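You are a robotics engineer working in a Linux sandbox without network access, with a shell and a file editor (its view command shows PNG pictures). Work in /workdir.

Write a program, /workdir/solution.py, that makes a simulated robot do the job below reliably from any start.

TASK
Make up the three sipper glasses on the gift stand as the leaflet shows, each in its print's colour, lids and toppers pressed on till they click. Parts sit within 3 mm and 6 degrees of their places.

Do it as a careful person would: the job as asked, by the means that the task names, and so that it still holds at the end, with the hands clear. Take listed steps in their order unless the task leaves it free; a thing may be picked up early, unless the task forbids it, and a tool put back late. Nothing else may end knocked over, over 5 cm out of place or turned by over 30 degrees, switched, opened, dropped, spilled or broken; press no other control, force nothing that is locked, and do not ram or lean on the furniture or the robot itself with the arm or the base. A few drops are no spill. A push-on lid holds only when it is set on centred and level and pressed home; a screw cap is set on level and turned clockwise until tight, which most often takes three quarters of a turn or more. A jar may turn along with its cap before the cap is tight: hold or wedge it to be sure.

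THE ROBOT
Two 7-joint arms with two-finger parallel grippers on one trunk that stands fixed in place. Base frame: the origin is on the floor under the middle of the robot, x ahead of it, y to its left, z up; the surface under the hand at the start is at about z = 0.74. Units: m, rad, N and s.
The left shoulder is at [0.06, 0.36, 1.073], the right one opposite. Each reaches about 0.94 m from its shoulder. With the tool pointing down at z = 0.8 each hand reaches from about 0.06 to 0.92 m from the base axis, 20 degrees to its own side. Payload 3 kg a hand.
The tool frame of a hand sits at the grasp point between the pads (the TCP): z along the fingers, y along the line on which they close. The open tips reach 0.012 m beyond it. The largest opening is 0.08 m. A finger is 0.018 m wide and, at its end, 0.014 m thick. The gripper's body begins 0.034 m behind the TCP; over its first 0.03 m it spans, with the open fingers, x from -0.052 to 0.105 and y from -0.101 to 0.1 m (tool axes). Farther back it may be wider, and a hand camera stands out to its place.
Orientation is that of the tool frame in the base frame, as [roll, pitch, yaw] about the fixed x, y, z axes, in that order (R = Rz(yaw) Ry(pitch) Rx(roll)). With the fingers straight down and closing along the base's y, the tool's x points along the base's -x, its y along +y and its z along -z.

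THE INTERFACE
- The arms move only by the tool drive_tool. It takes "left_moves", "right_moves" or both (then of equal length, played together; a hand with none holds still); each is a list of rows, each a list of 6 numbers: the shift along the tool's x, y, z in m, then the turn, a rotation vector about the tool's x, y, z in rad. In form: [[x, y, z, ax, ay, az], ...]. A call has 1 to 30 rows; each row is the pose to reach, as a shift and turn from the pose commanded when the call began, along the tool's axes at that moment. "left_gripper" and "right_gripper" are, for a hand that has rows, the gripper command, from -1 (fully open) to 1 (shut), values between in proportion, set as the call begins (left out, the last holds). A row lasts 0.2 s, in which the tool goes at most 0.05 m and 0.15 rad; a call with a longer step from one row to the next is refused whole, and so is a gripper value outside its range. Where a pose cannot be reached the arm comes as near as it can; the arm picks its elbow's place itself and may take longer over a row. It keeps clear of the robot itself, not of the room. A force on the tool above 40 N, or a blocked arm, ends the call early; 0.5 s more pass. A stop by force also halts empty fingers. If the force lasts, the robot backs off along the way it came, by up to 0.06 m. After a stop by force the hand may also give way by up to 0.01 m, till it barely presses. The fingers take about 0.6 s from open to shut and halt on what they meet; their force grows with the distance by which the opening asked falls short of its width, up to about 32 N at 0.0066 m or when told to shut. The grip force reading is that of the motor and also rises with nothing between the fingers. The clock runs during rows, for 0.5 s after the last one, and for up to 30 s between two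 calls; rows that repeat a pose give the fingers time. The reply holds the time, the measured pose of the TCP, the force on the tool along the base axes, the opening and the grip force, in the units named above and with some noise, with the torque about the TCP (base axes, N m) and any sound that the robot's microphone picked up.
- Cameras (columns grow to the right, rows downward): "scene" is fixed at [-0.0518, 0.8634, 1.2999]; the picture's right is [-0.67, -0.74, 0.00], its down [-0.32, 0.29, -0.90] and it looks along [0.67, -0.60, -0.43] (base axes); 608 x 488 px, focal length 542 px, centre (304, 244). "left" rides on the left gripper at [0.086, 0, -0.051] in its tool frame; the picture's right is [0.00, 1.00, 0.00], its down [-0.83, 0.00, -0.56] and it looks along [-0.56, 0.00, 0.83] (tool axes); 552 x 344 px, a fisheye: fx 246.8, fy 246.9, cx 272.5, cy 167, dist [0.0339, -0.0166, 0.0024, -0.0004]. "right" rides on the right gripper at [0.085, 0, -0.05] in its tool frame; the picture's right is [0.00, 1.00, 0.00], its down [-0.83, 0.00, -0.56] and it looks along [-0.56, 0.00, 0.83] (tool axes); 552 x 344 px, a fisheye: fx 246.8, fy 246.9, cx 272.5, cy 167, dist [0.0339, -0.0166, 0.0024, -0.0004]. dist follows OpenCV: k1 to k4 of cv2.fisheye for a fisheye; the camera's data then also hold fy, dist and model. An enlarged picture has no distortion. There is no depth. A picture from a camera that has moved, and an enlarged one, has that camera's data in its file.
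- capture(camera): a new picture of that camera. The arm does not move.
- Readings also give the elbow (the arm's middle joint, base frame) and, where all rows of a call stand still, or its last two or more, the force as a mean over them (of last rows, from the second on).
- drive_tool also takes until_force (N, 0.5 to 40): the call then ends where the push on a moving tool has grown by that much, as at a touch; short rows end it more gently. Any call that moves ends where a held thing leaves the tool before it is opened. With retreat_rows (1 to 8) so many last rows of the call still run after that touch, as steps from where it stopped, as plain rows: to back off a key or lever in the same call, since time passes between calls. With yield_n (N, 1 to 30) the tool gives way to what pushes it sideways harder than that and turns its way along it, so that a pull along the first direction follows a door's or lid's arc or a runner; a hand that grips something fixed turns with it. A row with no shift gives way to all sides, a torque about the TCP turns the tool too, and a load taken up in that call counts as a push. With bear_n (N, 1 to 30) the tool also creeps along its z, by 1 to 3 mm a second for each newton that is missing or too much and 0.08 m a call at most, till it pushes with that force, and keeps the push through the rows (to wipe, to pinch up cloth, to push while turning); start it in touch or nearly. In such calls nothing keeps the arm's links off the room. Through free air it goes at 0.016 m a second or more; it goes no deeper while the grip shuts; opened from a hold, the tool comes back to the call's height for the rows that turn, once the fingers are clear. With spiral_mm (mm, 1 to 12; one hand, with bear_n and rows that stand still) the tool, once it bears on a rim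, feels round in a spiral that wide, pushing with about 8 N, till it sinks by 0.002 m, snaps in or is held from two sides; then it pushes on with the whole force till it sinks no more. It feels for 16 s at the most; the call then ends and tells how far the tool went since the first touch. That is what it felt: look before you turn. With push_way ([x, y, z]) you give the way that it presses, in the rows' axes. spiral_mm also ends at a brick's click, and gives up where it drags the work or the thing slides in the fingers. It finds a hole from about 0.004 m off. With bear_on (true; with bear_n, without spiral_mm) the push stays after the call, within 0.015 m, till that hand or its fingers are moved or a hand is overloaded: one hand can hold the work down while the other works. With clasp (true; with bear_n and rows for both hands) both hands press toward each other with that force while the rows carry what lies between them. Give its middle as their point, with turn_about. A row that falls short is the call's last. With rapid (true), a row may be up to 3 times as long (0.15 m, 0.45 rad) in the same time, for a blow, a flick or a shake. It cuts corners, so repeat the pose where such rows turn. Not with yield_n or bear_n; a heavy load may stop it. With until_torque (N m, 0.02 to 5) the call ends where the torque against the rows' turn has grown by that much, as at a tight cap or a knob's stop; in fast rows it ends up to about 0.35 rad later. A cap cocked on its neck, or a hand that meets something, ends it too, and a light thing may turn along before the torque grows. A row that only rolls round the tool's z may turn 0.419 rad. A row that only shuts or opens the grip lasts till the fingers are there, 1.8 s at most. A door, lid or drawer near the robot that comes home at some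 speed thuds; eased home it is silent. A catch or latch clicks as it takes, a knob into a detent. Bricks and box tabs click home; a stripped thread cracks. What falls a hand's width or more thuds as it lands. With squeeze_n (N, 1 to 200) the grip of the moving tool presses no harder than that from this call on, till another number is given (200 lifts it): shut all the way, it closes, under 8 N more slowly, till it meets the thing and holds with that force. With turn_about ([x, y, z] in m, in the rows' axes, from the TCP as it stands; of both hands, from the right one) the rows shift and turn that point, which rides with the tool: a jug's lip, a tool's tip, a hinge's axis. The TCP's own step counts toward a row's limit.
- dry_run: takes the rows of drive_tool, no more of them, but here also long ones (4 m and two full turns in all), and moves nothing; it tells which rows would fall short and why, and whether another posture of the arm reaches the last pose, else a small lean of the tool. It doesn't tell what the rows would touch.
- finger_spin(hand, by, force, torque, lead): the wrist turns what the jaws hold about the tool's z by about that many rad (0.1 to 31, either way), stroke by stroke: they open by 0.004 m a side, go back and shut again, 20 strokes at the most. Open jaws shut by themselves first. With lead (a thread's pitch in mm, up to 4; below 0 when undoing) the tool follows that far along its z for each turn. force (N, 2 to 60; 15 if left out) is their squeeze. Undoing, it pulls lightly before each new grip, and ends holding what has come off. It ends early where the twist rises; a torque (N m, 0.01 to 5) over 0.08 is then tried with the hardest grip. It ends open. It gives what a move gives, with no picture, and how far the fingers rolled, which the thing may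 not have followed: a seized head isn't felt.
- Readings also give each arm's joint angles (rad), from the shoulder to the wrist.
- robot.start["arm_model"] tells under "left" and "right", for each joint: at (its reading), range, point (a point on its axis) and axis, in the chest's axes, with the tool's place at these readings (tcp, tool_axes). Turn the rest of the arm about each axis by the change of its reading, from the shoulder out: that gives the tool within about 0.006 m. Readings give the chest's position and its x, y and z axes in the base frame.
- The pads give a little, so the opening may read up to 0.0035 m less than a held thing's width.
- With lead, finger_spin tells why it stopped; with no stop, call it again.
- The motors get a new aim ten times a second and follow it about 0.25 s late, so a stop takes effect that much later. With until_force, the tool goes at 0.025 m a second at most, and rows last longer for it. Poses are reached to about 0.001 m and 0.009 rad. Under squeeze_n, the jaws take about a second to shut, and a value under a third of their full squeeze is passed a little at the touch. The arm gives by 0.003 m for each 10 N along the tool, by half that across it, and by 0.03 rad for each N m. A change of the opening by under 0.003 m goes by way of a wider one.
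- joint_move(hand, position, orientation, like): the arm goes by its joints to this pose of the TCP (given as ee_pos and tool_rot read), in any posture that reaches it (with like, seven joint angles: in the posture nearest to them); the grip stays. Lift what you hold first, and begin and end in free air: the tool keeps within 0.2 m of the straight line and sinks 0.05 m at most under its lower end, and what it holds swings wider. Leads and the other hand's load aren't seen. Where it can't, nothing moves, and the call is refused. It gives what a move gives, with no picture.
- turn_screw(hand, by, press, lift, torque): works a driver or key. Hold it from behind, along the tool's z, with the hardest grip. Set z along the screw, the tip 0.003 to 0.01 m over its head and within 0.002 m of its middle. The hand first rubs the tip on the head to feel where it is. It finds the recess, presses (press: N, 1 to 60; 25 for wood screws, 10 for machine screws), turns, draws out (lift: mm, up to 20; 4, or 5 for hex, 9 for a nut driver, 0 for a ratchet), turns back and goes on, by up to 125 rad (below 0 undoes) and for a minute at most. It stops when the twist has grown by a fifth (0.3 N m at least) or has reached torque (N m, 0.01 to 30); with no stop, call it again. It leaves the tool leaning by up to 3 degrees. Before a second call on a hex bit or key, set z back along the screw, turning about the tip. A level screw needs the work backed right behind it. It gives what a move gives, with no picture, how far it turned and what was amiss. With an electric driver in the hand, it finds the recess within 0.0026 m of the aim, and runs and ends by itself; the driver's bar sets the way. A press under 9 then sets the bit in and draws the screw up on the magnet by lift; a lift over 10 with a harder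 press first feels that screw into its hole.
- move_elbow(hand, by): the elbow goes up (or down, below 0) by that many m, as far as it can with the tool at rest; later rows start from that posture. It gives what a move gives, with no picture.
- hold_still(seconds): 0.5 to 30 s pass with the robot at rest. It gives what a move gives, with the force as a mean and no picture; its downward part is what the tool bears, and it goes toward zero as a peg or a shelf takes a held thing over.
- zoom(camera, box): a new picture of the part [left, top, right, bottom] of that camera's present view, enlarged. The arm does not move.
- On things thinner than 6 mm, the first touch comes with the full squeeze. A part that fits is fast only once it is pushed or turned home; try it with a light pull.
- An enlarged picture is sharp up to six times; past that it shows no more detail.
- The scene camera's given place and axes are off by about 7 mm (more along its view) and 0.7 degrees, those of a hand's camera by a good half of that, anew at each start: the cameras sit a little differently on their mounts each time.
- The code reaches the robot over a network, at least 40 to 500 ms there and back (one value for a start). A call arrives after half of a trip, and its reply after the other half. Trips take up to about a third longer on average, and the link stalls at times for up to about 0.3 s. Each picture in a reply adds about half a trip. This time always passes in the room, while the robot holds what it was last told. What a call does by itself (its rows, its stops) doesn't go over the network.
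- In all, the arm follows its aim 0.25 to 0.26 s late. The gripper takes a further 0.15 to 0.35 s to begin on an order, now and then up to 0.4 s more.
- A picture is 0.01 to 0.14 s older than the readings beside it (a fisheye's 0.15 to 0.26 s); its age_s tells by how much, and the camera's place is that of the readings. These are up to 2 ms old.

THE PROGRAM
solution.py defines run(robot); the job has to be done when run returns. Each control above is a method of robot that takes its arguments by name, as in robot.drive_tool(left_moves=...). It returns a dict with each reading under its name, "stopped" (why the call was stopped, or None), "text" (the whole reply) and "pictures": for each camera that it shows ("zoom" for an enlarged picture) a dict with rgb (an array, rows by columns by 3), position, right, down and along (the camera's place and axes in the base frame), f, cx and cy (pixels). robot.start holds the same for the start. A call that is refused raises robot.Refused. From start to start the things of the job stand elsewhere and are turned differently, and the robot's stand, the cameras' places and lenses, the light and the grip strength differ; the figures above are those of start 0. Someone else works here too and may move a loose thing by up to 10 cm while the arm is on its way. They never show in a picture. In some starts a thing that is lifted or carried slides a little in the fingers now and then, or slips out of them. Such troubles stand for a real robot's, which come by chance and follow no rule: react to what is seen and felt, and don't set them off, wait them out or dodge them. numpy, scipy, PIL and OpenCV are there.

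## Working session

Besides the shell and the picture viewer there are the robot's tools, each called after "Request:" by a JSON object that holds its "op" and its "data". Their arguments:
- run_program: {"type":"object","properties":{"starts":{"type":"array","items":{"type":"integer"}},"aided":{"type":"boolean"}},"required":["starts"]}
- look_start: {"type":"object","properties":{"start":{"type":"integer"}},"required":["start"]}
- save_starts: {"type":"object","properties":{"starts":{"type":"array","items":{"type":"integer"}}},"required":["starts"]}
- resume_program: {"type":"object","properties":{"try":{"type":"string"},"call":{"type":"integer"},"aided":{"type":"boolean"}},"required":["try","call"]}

Start 0 reads:
clock: 0.0
left_ee_pos: [0.6331, 0.2556, 0.989]
left_tool_rot: [-3.142, 0.0, 3.141]
left_ft_force: [0.0, -0.7, 0.2]
left_torque: [-0.01, 0.0, -0.06]
left_finger_gap: 0.08
left_gripper_force: 0.0
left_joint angles: [0.108, 0.192, 0.073, 2.044, -0.017, 0.908, 0.192]
left_elbow: [0.2006, 0.3387, 1.3684]
right_ee_pos: [0.6451, -0.234, 1.0476]
right_tool_rot: [3.141, 0.0, -3.142]
right_ft_force: [-0.7, -0.3, 0.5]
right_torque: [-0.01, 0.01, 0.02]
right_finger_gap: 0.0797
right_gripper_force: 0.0
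right_joint angles: [0.133, 0.173, 0.084, 1.909, -0.016, 1.059, 0.223]
right_elbow: [0.1924, -0.3362, 1.371]
chest position: [-0.0001, -0.0001, 1.073]
chest axes: [[1.0, 0.0, 0.0], [0.0, 1.0, 0.0], [0.0, 0.0, 1.0]]
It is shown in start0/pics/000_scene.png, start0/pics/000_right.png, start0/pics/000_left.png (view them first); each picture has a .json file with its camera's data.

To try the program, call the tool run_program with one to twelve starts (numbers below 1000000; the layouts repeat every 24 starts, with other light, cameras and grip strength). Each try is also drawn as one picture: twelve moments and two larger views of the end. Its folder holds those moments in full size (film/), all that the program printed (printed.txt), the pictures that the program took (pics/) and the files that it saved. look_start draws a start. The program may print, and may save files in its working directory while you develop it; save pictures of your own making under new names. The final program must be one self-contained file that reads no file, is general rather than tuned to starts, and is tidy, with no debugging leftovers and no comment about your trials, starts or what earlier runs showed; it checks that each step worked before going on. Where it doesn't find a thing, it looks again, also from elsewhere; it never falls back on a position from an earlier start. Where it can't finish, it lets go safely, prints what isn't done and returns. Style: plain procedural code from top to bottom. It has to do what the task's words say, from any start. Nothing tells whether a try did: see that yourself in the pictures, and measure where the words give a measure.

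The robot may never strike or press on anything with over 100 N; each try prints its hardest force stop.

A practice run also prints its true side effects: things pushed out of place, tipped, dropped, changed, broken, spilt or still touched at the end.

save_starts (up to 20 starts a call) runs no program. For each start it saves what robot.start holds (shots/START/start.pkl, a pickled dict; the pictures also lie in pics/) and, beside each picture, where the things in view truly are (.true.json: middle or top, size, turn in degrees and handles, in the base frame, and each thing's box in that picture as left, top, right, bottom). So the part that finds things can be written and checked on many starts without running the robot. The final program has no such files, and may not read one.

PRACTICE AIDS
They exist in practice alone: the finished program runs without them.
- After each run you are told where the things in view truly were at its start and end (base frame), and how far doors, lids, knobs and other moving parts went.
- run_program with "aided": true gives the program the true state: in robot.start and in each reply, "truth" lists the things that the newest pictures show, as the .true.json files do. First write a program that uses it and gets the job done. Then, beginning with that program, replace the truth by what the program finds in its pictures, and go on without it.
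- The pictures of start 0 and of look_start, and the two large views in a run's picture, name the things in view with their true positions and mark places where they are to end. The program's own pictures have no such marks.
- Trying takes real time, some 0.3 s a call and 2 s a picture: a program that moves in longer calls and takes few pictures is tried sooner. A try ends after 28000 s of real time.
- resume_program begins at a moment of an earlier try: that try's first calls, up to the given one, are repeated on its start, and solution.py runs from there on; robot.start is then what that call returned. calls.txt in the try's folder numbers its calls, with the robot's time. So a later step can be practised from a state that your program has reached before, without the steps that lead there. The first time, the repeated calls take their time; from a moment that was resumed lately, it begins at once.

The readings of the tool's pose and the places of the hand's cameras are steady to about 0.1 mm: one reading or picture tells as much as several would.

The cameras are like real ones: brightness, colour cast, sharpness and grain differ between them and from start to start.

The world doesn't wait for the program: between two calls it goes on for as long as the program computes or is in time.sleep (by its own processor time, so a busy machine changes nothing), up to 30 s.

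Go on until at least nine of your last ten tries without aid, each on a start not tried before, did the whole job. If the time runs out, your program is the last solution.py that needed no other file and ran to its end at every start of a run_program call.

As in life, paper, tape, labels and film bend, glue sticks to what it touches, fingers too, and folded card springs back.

```bash
cd /workdir; ls -laR . | head -50; cat start0/pics/*.json; nproc; python3 -V; python3 -c "import cv2, scipy, numpy; print(cv2.__version__, scipy.__version__, numpy.__version__)"
```

```text
.:
total 16
drwxr-xr-x  4 agent agent 4096 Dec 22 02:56 .
drwxr-xr-x 22 root  root  4096 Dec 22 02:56 ..
drwxr-xr-x  2 agent agent 4096 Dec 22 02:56 pics
drwxr-xr-x  3 agent agent 4096 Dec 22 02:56 start0

./pics:
total 8
drwxr-xr-x 2 agent agent 4096 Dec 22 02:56 .
drwxr-xr-x 4 agent agent 4096 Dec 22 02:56 ..

./start0:
total 12
drwxr-xr-x 3 agent agent 4096 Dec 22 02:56 .
drwxr-xr-x 4 agent agent 4096 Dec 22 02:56 ..
drwxr-xr-x 2 agent agent 4096 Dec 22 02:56 pics

./start0/pics:
total 956
drwxr-xr-x 2 agent agent   4096 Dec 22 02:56 .
drwxr-xr-x 3 agent agent   4096 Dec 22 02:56 ..
-rw-r--r-- 1 agent agent    273 Jan  1  1970 000_left.json
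-rw-r--r-- 1 agent agent 278823 Jan  1  1970 000_left.png
-rw-r--r-- 1 agent agent    273 Jan  1  1970 000_right.json
-rw-r--r-- 1 agent agent 245155 Jan  1  1970 000_right.png
-rw-r--r-- 1 agent agent    199 Jan  1  1970 000_scene.json
-rw-r--r-- 1 agent agent 427363 Jan  1  1970 000_scene.png
{"position": [0.5465, 0.2561, 1.0406], "right": [0.0012, 1.0, -0.0001], "down": [0.8262, -0.001, 0.5633], "along": [0.5633, -0.0008, -0.8262], "f": 246.8, "cx": 272.5, "cy": 167.0, "fy": 246.9, "dist": [0.0339, -0.0166, 0.0024, -0.0004], "model": "fisheye", "age_s": 0.162}{"position": [0.5589, -0.233, 1.0972], "right": [0.0013, 1.0, -0.0001], "down": [0.8263, -0.001, 0.5633], "along": [0.5633, -0.0009, -0.8263], "f": 246.8, "cx": 272.5, "cy": 167.0, "fy": 246.9, "dist": [0.0339, -0.0166, 0.0024, -0.0004], "model": "fisheye", "age_s": 0.185}{"position": [-0.0518, 0.8634, 1.2999], "right": [-0.6687, -0.7435, 0.0], "down": [-0.3183, 0.2862, -0.9038], "along": [0.6719, -0.6044, -0.428], "f": 542.3, "cx": 304.0, "cy": 244.0, "age_s": 0.079}2
Python 3.13.15
4.12.0 1.16.1 2.3.5
```

View /workdir/start0/pics/000_scene.png

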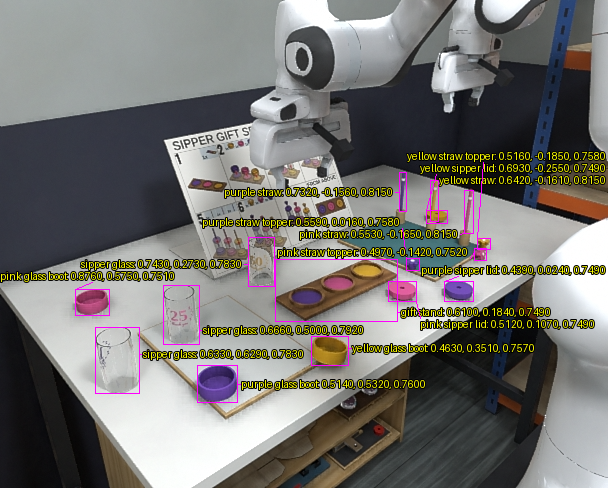

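View /workdir/start0/pics/000_right.png

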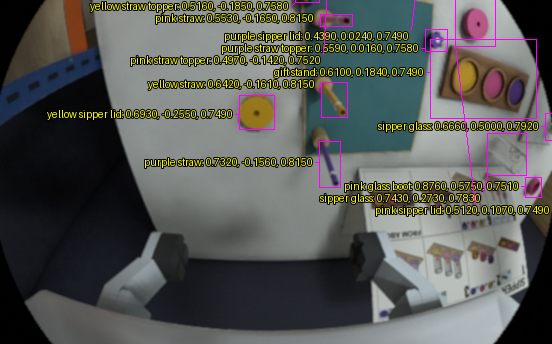

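View /workdir/start0/pics/000_left.png

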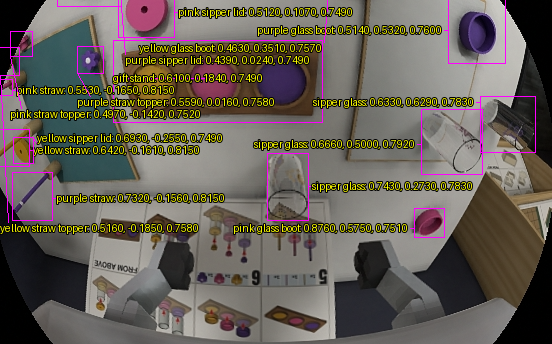

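Request:
{"op": "save_starts", "data": {"starts": [0,1,2,3,4,5,6,7,8,9,10,11]}}

```text
shots/0: start.pkl, pics/000_scene.true.json, pics/000_right.true.json, pics/000_left.true.json
shots/1: start.pkl, pics/000_scene.true.json, pics/000_right.true.json, pics/000_left.true.json
shots/2: start.pkl, pics/000_scene.true.json, pics/000_right.true.json, pics/000_left.true.json
shots/3: start.pkl, pics/000_scene.true.json, pics/000_right.true.json, pics/000_left.true.json
shots/4: start.pkl, pics/000_scene.true.json, pics/000_right.true.json, pics/000_left.true.json
shots/5: start.pkl, pics/000_scene.true.json, pics/000_right.true.json, pics/000_left.true.json
shots/6: start.pkl, pics/000_scene.true.json, pics/000_right.true.json, pics/000_left.true.json
shots/7: start.pkl, pics/000_scene.true.json, pics/000_right.true.json, pics/000_left.true.json
shots/8: start.pkl, pics/000_scene.true.json, pics/000_right.true.json, pics/000_left.true.json
shots/9: start.pkl, pics/000_scene.true.json, pics/000_right.true.json, pics/000_left.true.json
shots/10: start.pkl, pics/000_scene.true.json, pics/000_right.true.json, pics/000_left.true.json
shots/11: start.pkl, pics/000_scene.true.json, pics/000_right.true.json, pics/000_left.true.json
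```

```bash
cd /workdir; cat > solution.py <<'E'
import numpy as np
from PIL import Image
def run(robot):
    print({k:(v if k not in('pictures',) else list(v)) for k,v in robot.start.items()})
    r=robot.zoom(camera='scene', box=[150,110,370,290])
    print(r['text'])
    r=robot.zoom(camera='scene', box=[60,220,300,420])
    r=robot.zoom(camera='scene', box=[330,150,530,320])
    r=robot.zoom(camera='left', box=[70,180,350,344])
    print({k:v for k,v in r['pictures']['zoom'].items() if k!='rgb'})
E
```

```text
(no output)
```

Request:
{"op": "run_program", "data": {"starts": [0], "aided": true}}

```text
start 0: the program ran to its end; ended at 2 s after 4 calls; force stops 0; side effects: none; picture: runs/002_start0/film.png
truly, at the start (base frame, m): gift stand middle [0.61, 0.184, 0.749], turned -92.0 degrees; purple glass boot middle [0.514, 0.532, 0.76], turned -149.0 degrees; sipper glass middle [0.633, 0.629, 0.783], turned 149.0 degrees; purple straw middle [0.732, -0.156, 0.815], turned 3.0 degrees; pink glass boot middle [0.876, 0.575, 0.751], turned -132.0 degrees; sipper glass middle [0.666, 0.5, 0.792], turned -128.0 degrees; pink straw middle [0.553, -0.165, 0.815], turned 3.0 degrees; yellow glass boot middle [0.463, 0.351, 0.757], turned -117.0 degrees; sipper glass middle [0.743, 0.273, 0.783], turned -153.0 degrees; yellow straw middle [0.642, -0.161, 0.815], turned 3.0 degrees; purple sipper lid middle [0.439, 0.024, 0.749], turned 77.0 degrees; purple straw topper middle [0.559, 0.016, 0.758], turned 54.0 degrees; pink sipper lid middle [0.512, 0.107, 0.749], turned 73.0 degrees; pink straw topper middle [0.497, -0.142, 0.752], turned 45.0 degrees; yellow sipper lid middle [0.693, -0.255, 0.749], turned 171.0 degrees; yellow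 straw topper middle [0.516, -0.185, 0.758], turned 111.0 degrees
truly, at the end (base frame, m): gift stand middle [0.61, 0.184, 0.749], turned -92.0 degrees; purple glass boot middle [0.514, 0.532, 0.76], turned -149.0 degrees; sipper glass middle [0.633, 0.629, 0.783], turned 149.0 degrees; purple straw middle [0.732, -0.156, 0.815], turned 3.0 degrees; pink glass boot middle [0.876, 0.575, 0.751], turned -132.0 degrees; sipper glass middle [0.666, 0.5, 0.792], turned -128.0 degrees; pink straw middle [0.553, -0.165, 0.815], turned 3.0 degrees; yellow glass boot middle [0.463, 0.351, 0.757], turned -117.0 degrees; sipper glass middle [0.743, 0.273, 0.783], turned -153.0 degrees; yellow straw middle [0.642, -0.161, 0.815], turned 3.0 degrees; purple sipper lid middle [0.439, 0.024, 0.749], turned 77.0 degrees; purple straw topper middle [0.559, 0.016, 0.758], turned 54.0 degrees; pink sipper lid middle [0.512, 0.107, 0.749], turned 73.0 degrees; pink straw topper middle [0.497, -0.142, 0.752], turned 45.0 degrees; yellow sipper lid middle [0.693, -0.255, 0.749], turned 171.0 degrees; yellow straw topper middle [0.516, -0.185, 0.758], turned 111.0 degrees
: [0.749, 0.767]}, {'name': 'pink sipper lid', 'centre': [0.512, 0.107, 0.749], 'size': [0.053, 0.053, 0.018], 'yaw': 73.0, 'tilt': 0, 'foot_top_z': [0.74, 0.758]}, {'name': 'pink straw topper', 'centre': [0.497, -0.142, 0.752], 'size': [0.027, 0.027, 0.018], 'yaw': 45.0, 'tilt': 72, 'foot_top_z': [0.734, 0.771]}, {'name': 'yellow sipper lid', 'centre': [0.693, -0.255, 0.749], 'size': [0.053, 0.053, 0.018], 'yaw': 171.0, 'tilt': 0, 'foot_top_z': [0.74, 0.758]}, {'name': 'yellow straw topper', 'centre': [0.516, -0.185, 0.758], 'size': [0.027, 0.027, 0.018], 'yaw': 111.0, 'tilt': 0, 'foot_top_z': [0.749, 0.767]}], 'pictures':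 ['scene', 'right', 'left'], 'arm_model': {'left': {'at': [0.10873, 0.19234, 0.07418, 2.04308, -0.01798, 0.90687, 0.19268], 'range': [[-2.86234, 2.86234], [-1.72788, 1.72788], [-2.86234, 2.86234], [0.10472, 3.03687], [-2.86234, 2.86234], [-0.57596, 3.12414], [-3.64774, 2.07694]], 'point': [[0.06, 0.36, 0.0], [0.06, 0.36, 0.0], [0.12, 0.3534, 0.3102], [0.1997, 0.3386, 0.2945], [0.5467, 0.2725, 0.1228], [0.5467, 0.2725, 0.1228], [0.633, 0.2556, 0.0158]], 'axis': [[0.0, 0.0, -1.0], [0.1085, 0.9941, 0.0], [-0.19, 0.0207, -0.9816], [0.1804, 0.9835, -0.0142], [-0.773, 0.1507, 0.6162], [0.1913, 0.9815, 0.0], [0.0, 0.0, 1.0]], 'slides': [False, False, False, False, False, False, False], 'tcp': [0.633, 0.2556, -0.0842], 'tool_axes': [[-1.0, -0.0001, 0.0], [-0.0001, 1.0, 0.0], [0.0, 0.0, -1.0]]}, 'right': {'at': [0.13317, 0.17209, 0.08325, 1.91026, -0.01623, 1.05976, 0.22323], 'range': [[-2.86234, 2.86234], [-1.72788, 1.72788], [-2.86234, 2.86234], [0.10472, 3.03687], [-2.86234, 2.86234], [-0.57596, 3.12414], [-3.64774, 2.07694]], 'point': [[0.06, -0.36, 0.0], [0.06, -0.36, 0.0], [0.1136, -0.3528, 0.3113], [0.193, -0.3353, 0.2973], [0.5593, -0.2535, 0.1815], [0.5593, -0.2535, 0.1815], [0.6451, -0.234, 0.0745]], 'axis': [[0.0, 0.0, 1.0], [-0.1328, 0.9911, 0.0], [0.1697, 0.0227, 0.9852], [-0.2136, 0.9768, 0.0142], [0.8507, 0.1931, -0.4889], [-0.2214, 0.9752, 0.0], [0.0001, 0.0001, -1.0]], 'slides': [False, False, False, False, False, False, False], 'tcp': [0.6451, -0.234, -0.0255], 'tool_axes': [[-1.0, 0.0, -0.0001], [0.0, 1.0, 0.0001], [0.0001, 0.0001, -1.0]]}}}
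2.71 times; it has an f, cx and cy of its own
{'position': array([0.5465, 0.2561, 1.0406]), 'right': array([ 1.2e-03,  1.0e+00, -1.0e-04]), 'down': array([ 0.8262, -0.001 ,  0.5633]), 'along': array([ 5.633e-01, -7.000e-04, -8.262e-01]), 'f': 313.6, 'cx': 429.5, 'cy': 79.8, 'age_s': 0.171}
```

```bash
cd /workdir; ls -R runs | head -60; cat shots/0/pics/000_scene.true.json; echo; cat runs/002_start0/calls.txt; head -c 1500 runs/002_start0/printed.txt
```

```text
runs:
002_start0

runs/002_start0:
calls.txt
film
film.png
pics
printed.txt
solution.py

runs/002_start0/film:
00_0s.png
01_0s.png
02_0s.png
03_0s.png
04_0s.png
05_0s.png
06_2s.png
07_2s.png
08_2s.png
09_2s.png
10_2s.png
11_2s.png

runs/002_start0/pics:
000_left.json
000_left.png
000_right.json
000_right.png
000_scene.json
000_scene.png
001_zoom.json
001_zoom.png
002_zoom.json
002_zoom.png
003_zoom.json
003_zoom.png
004_zoom.json
004_zoom.png
{"time_s": 0.0, "things": [{"name": "gift stand", "centre": [0.61, 0.184, 0.749], "size": [0.25, 0.092, 0.019], "yaw": -92.0, "tilt": 0, "foot_top_z": [0.74, 0.759], "box": [275, 259, 397, 321]}, {"name": "purple glass boot", "centre": [0.514, 0.532, 0.76], "size": [0.057, 0.057, 0.022], "yaw": -149.0, "tilt": 0, "foot_top_z": [0.749, 0.771], "box": [197, 365, 237, 402]}, {"name": "sipper glass", "centre": [0.633, 0.629, 0.783], "size": [0.05, 0.05, 0.086], "yaw": 149.0, "tilt": 0, "foot_top_z": [0.74, 0.826], "box": [95, 327, 139, 393]}, {"name": "purple straw", "centre": [0.732, -0.156, 0.815], "size": [0.008, 0.008, 0.132], "yaw": 3.0, "tilt": 0, "foot_top_z": [0.749, 0.881], "box": [399, 172, 406, 211]}, {"name": "pink glass boot", "centre": [0.876, 0.575, 0.751], "size": [0.057, 0.057, 0.022], "yaw": -132.0, "tilt": 0, "foot_top_z": [0.74, 0.762], "box": [75, 289, 109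, 315]}, {"name": "sipper glass", "centre": [0.666, 0.5, 0.792], "size": [0.05, 0.05, 0.086], "yaw": -128.0, "tilt": 0, "foot_top_z": [0.749, 0.835], "box": [163, 285, 199, 344]}, {"name": "pink straw", "centre": [0.553, -0.165, 0.815], "size": [0.008, 0.008, 0.132], "yaw": 3.0, "tilt": 0, "foot_top_z": [0.749, 0.881], "box": [464, 190, 473, 233]}, {"name": "yellow glass boot", "centre": [0.463, 0.351, 0.757], "size": [0.057, 0.057, 0.022], "yaw": -117.0, "tilt": 14, "foot_top_z": [0.737, 0.777], "box": [311, 336, 348, 365]}, {"name": "sipper glass", "centre": [0.743, 0.273, 0.783], "size": [0.05, 0.05, 0.086], "yaw": -153.0, "tilt": 0, "foot_top_z": [0.74, 0.826], "box": [248, 237, 274, 286]}, {"name": "yellow straw", "centre": [0.642, -0.161, 0.815], "size": [0.008, 0.008, 0.132], "yaw": 3.0, "tilt": 0, "foot_top_z": [0.749, 0.881], "box": [430, 180, 438, 221]}, {"name": "purple sipper lid", "centre": [0.439, 0.024, 0.749], "size": [0.053, 0.053, 0.018], "yaw": 77.0, "tilt": 0, "foot_top_z": [0.74, 0.758], "box": [444, 281, 473, 301]}, {"name": "purple straw topper", "centre": [0.559, 0.016, 0.758], "size": [0.027, 0.027, 0.018], "yaw": 54.0, "tilt": 0, "foot_top_z": [0.749, 0.767], "box": [406, 258, 419, 270]}, {"name": "pink sipper lid", "centre": [0.512, 0.107, 0.749], "size": [0.053, 0.053, 0.018], "yaw": 73.0, "tilt": 0, "foot_top_z": [0.74, 0.758], "box": [388, 281, 416, 301]}, {"name": "pink straw topper", "centre": [0.497, -0.142, 0.752], "size": [0.027, 0.027, 0.018], "yaw": 45.0, "tilt": 72, "foot_top_z": [0.734, 0.771], "box": [474, 248, 486, 260]}, {"name": "yellow sipper lid", "centre": [0.693, -0.255, 0.749], "size": [0.053, 0.053, 0.018], "yaw": 171.0, "tilt": 0, "foot_top_z": [0.74, 0.758], "box": [426, 210, 447, 223]}, {"name": "yellow straw topper", "centre":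 [0.516, -0.185, 0.758], "size": [0.027, 0.027, 0.018], "yaw": 111.0, "tilt": 0, "foot_top_z": [0.749, 0.767], "box": [477, 238, 490, 249]}]}
1 0.2 s zoom
2 0.7 s zoom
3 1.2 s zoom
4 1.6 s zoom
{'stopped': None, 'text': 'clock: 0.0\nleft_ee_pos: [0.6331, 0.2556, 0.989]\nleft_tool_rot: [-3.142, 0.0, 3.141]\nleft_ft_force: [0.0, -0.7, 0.2]\nleft_torque: [-0.01, 0.0, -0.06]\nleft_finger_gap: 0.08\nleft_gripper_force: 0.0\nleft_joint angles: [0.108, 0.192, 0.073, 2.044, -0.017, 0.908, 0.192]\nleft_elbow: [0.2006, 0.3387, 1.3684]\nright_ee_pos: [0.6451, -0.234, 1.0476]\nright_tool_rot: [3.141, 0.0, -3.142]\nright_ft_force: [-0.7, -0.3, 0.5]\nright_torque: [-0.01, 0.01, 0.02]\nright_finger_gap: 0.0797\nright_gripper_force: 0.0\nright_joint angles: [0.133, 0.173, 0.084, 1.909, -0.016, 1.059, 0.223]\nright_elbow: [0.1924, -0.3362, 1.371]\nchest position: [-0.0001, -0.0001, 1.073]\nchest axes: [[1.0, 0.0, 0.0], [0.0, 1.0, 0.0], [0.0, 0.0, 1.0]]', 'clock': 0.0, 'left_ee_pos': [0.6331, 0.2556, 0.989], 'left_tool_rot': [-3.142, 0.0, 3.141], 'left_ft_force': [0.0, -0.7, 0.2], 'left_torque': [-0.01, 0.0, -0.06], 'left_finger_gap': 0.08, 'left_gripper_force': 0.0, 'left_joint angles': [0.108, 0.192, 0.073, 2.044, -0.017, 0.908, 0.192], 'left_elbow': [0.2006, 0.3387, 1.3684], 'right_ee_pos': [0.6451, -0.234, 1.0476], 'right_tool_rot': [3.141, 0.0, -3.142], 'right_ft_force': [-0.7, -0.3, 0.5], 'right_torque': [-0.01, 0.01, 0.02], 'right_finger_gap': 0.0797, 'right_gripper_force': 0.0, 'right_joint angles': [0.133, 0.173, 0.084, 1.909, -0.016, 1.059, 0.223], 'right_elbow': [0.1924, -0.3362, 1.371], 'chest position': [-0.0001, -0.0001, 1.073], 'chest axes': [[1.0, 0.0, 0.0], [0.0, 1.0
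```

View /workdir/runs/002_start0/pics/001_zoom.png

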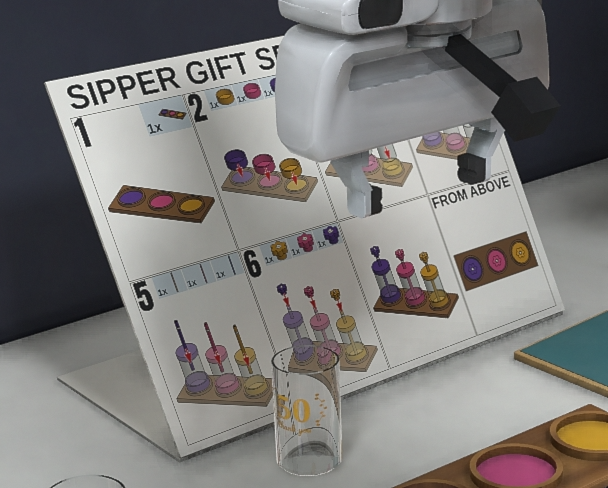

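View /workdir/runs/002_start0/pics/002_zoom.png

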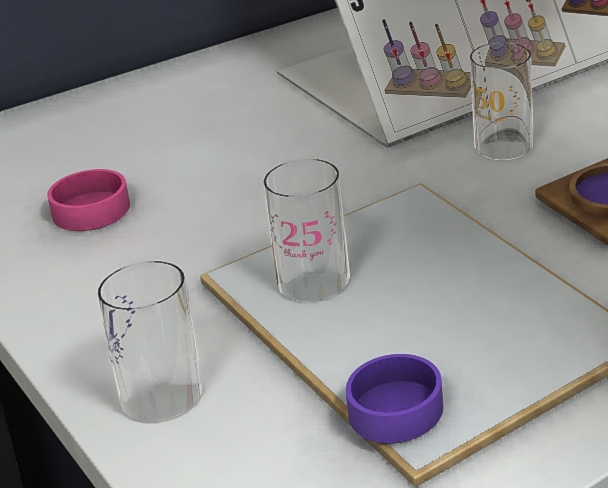

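View /workdir/runs/002_start0/pics/003_zoom.png

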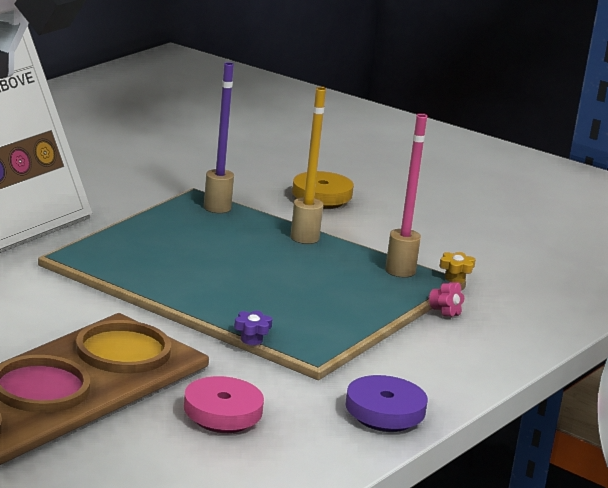

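View /workdir/runs/002_start0/pics/004_zoom.png

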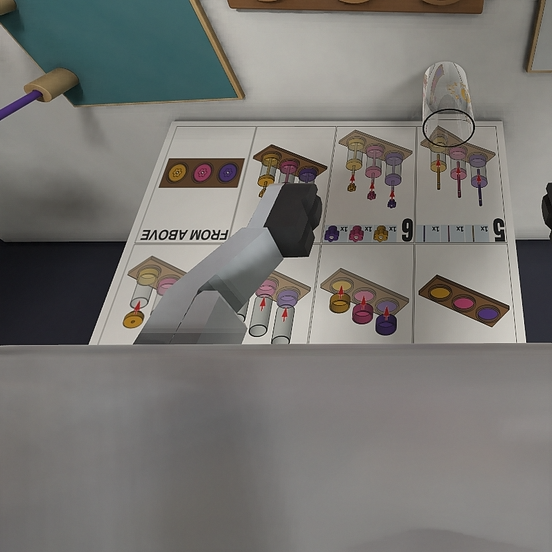

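View /workdir/runs/002_start0/film.png

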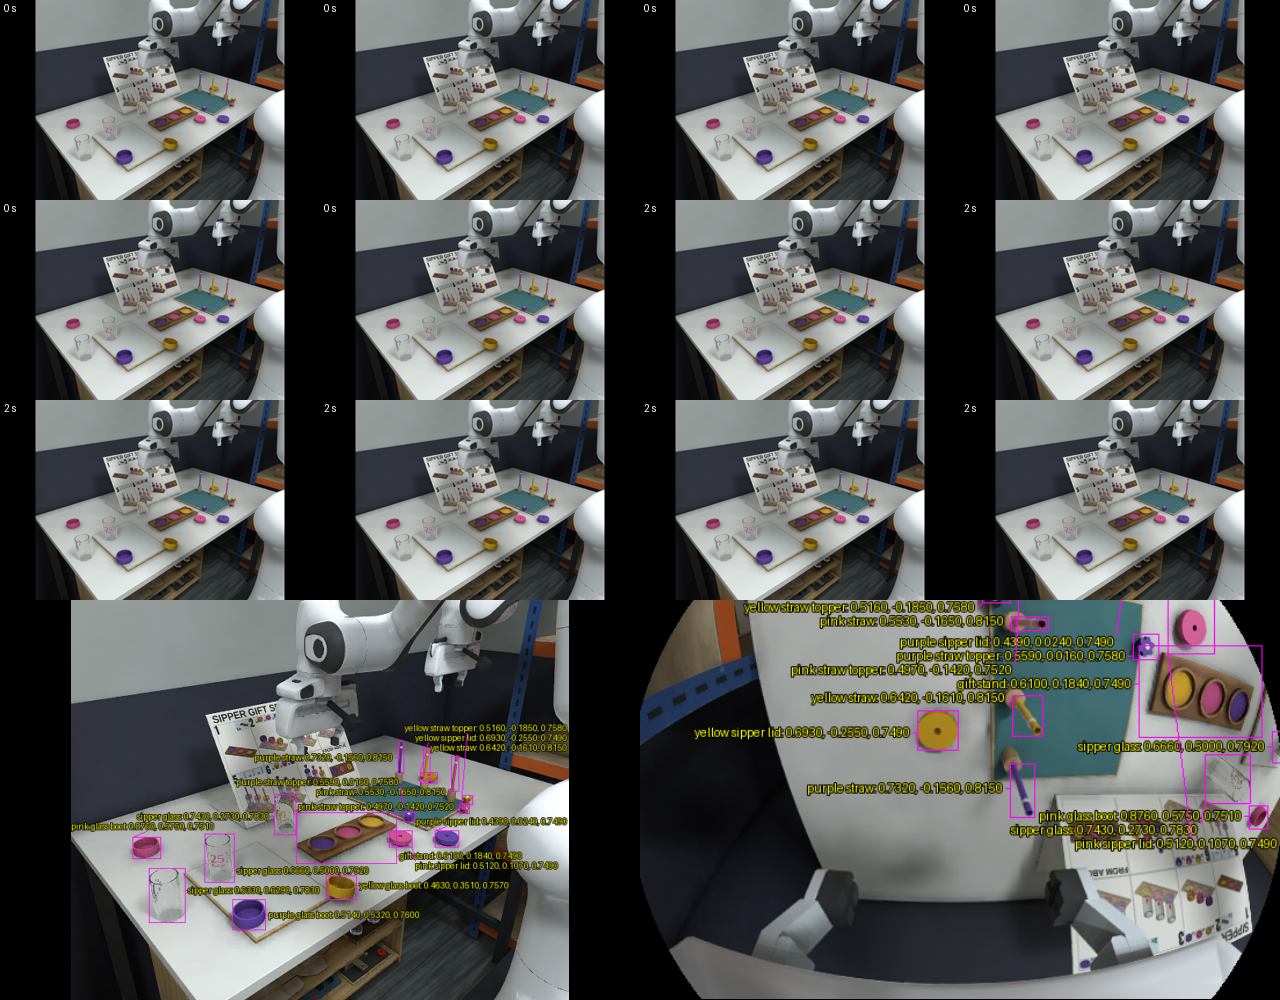

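Request:
{"op": "save_starts", "data": {"starts": [24,25,26,27]}}

```text
shots/24: start.pkl, pics/000_scene.true.json, pics/000_right.true.json, pics/000_left.true.json
shots/25: start.pkl, pics/000_scene.true.json, pics/000_right.true.json, pics/000_left.true.json
shots/26: start.pkl, pics/000_scene.true.json, pics/000_right.true.json, pics/000_left.true.json
shots/27: start.pkl, pics/000_scene.true.json, pics/000_right.true.json, pics/000_left.true.json
```

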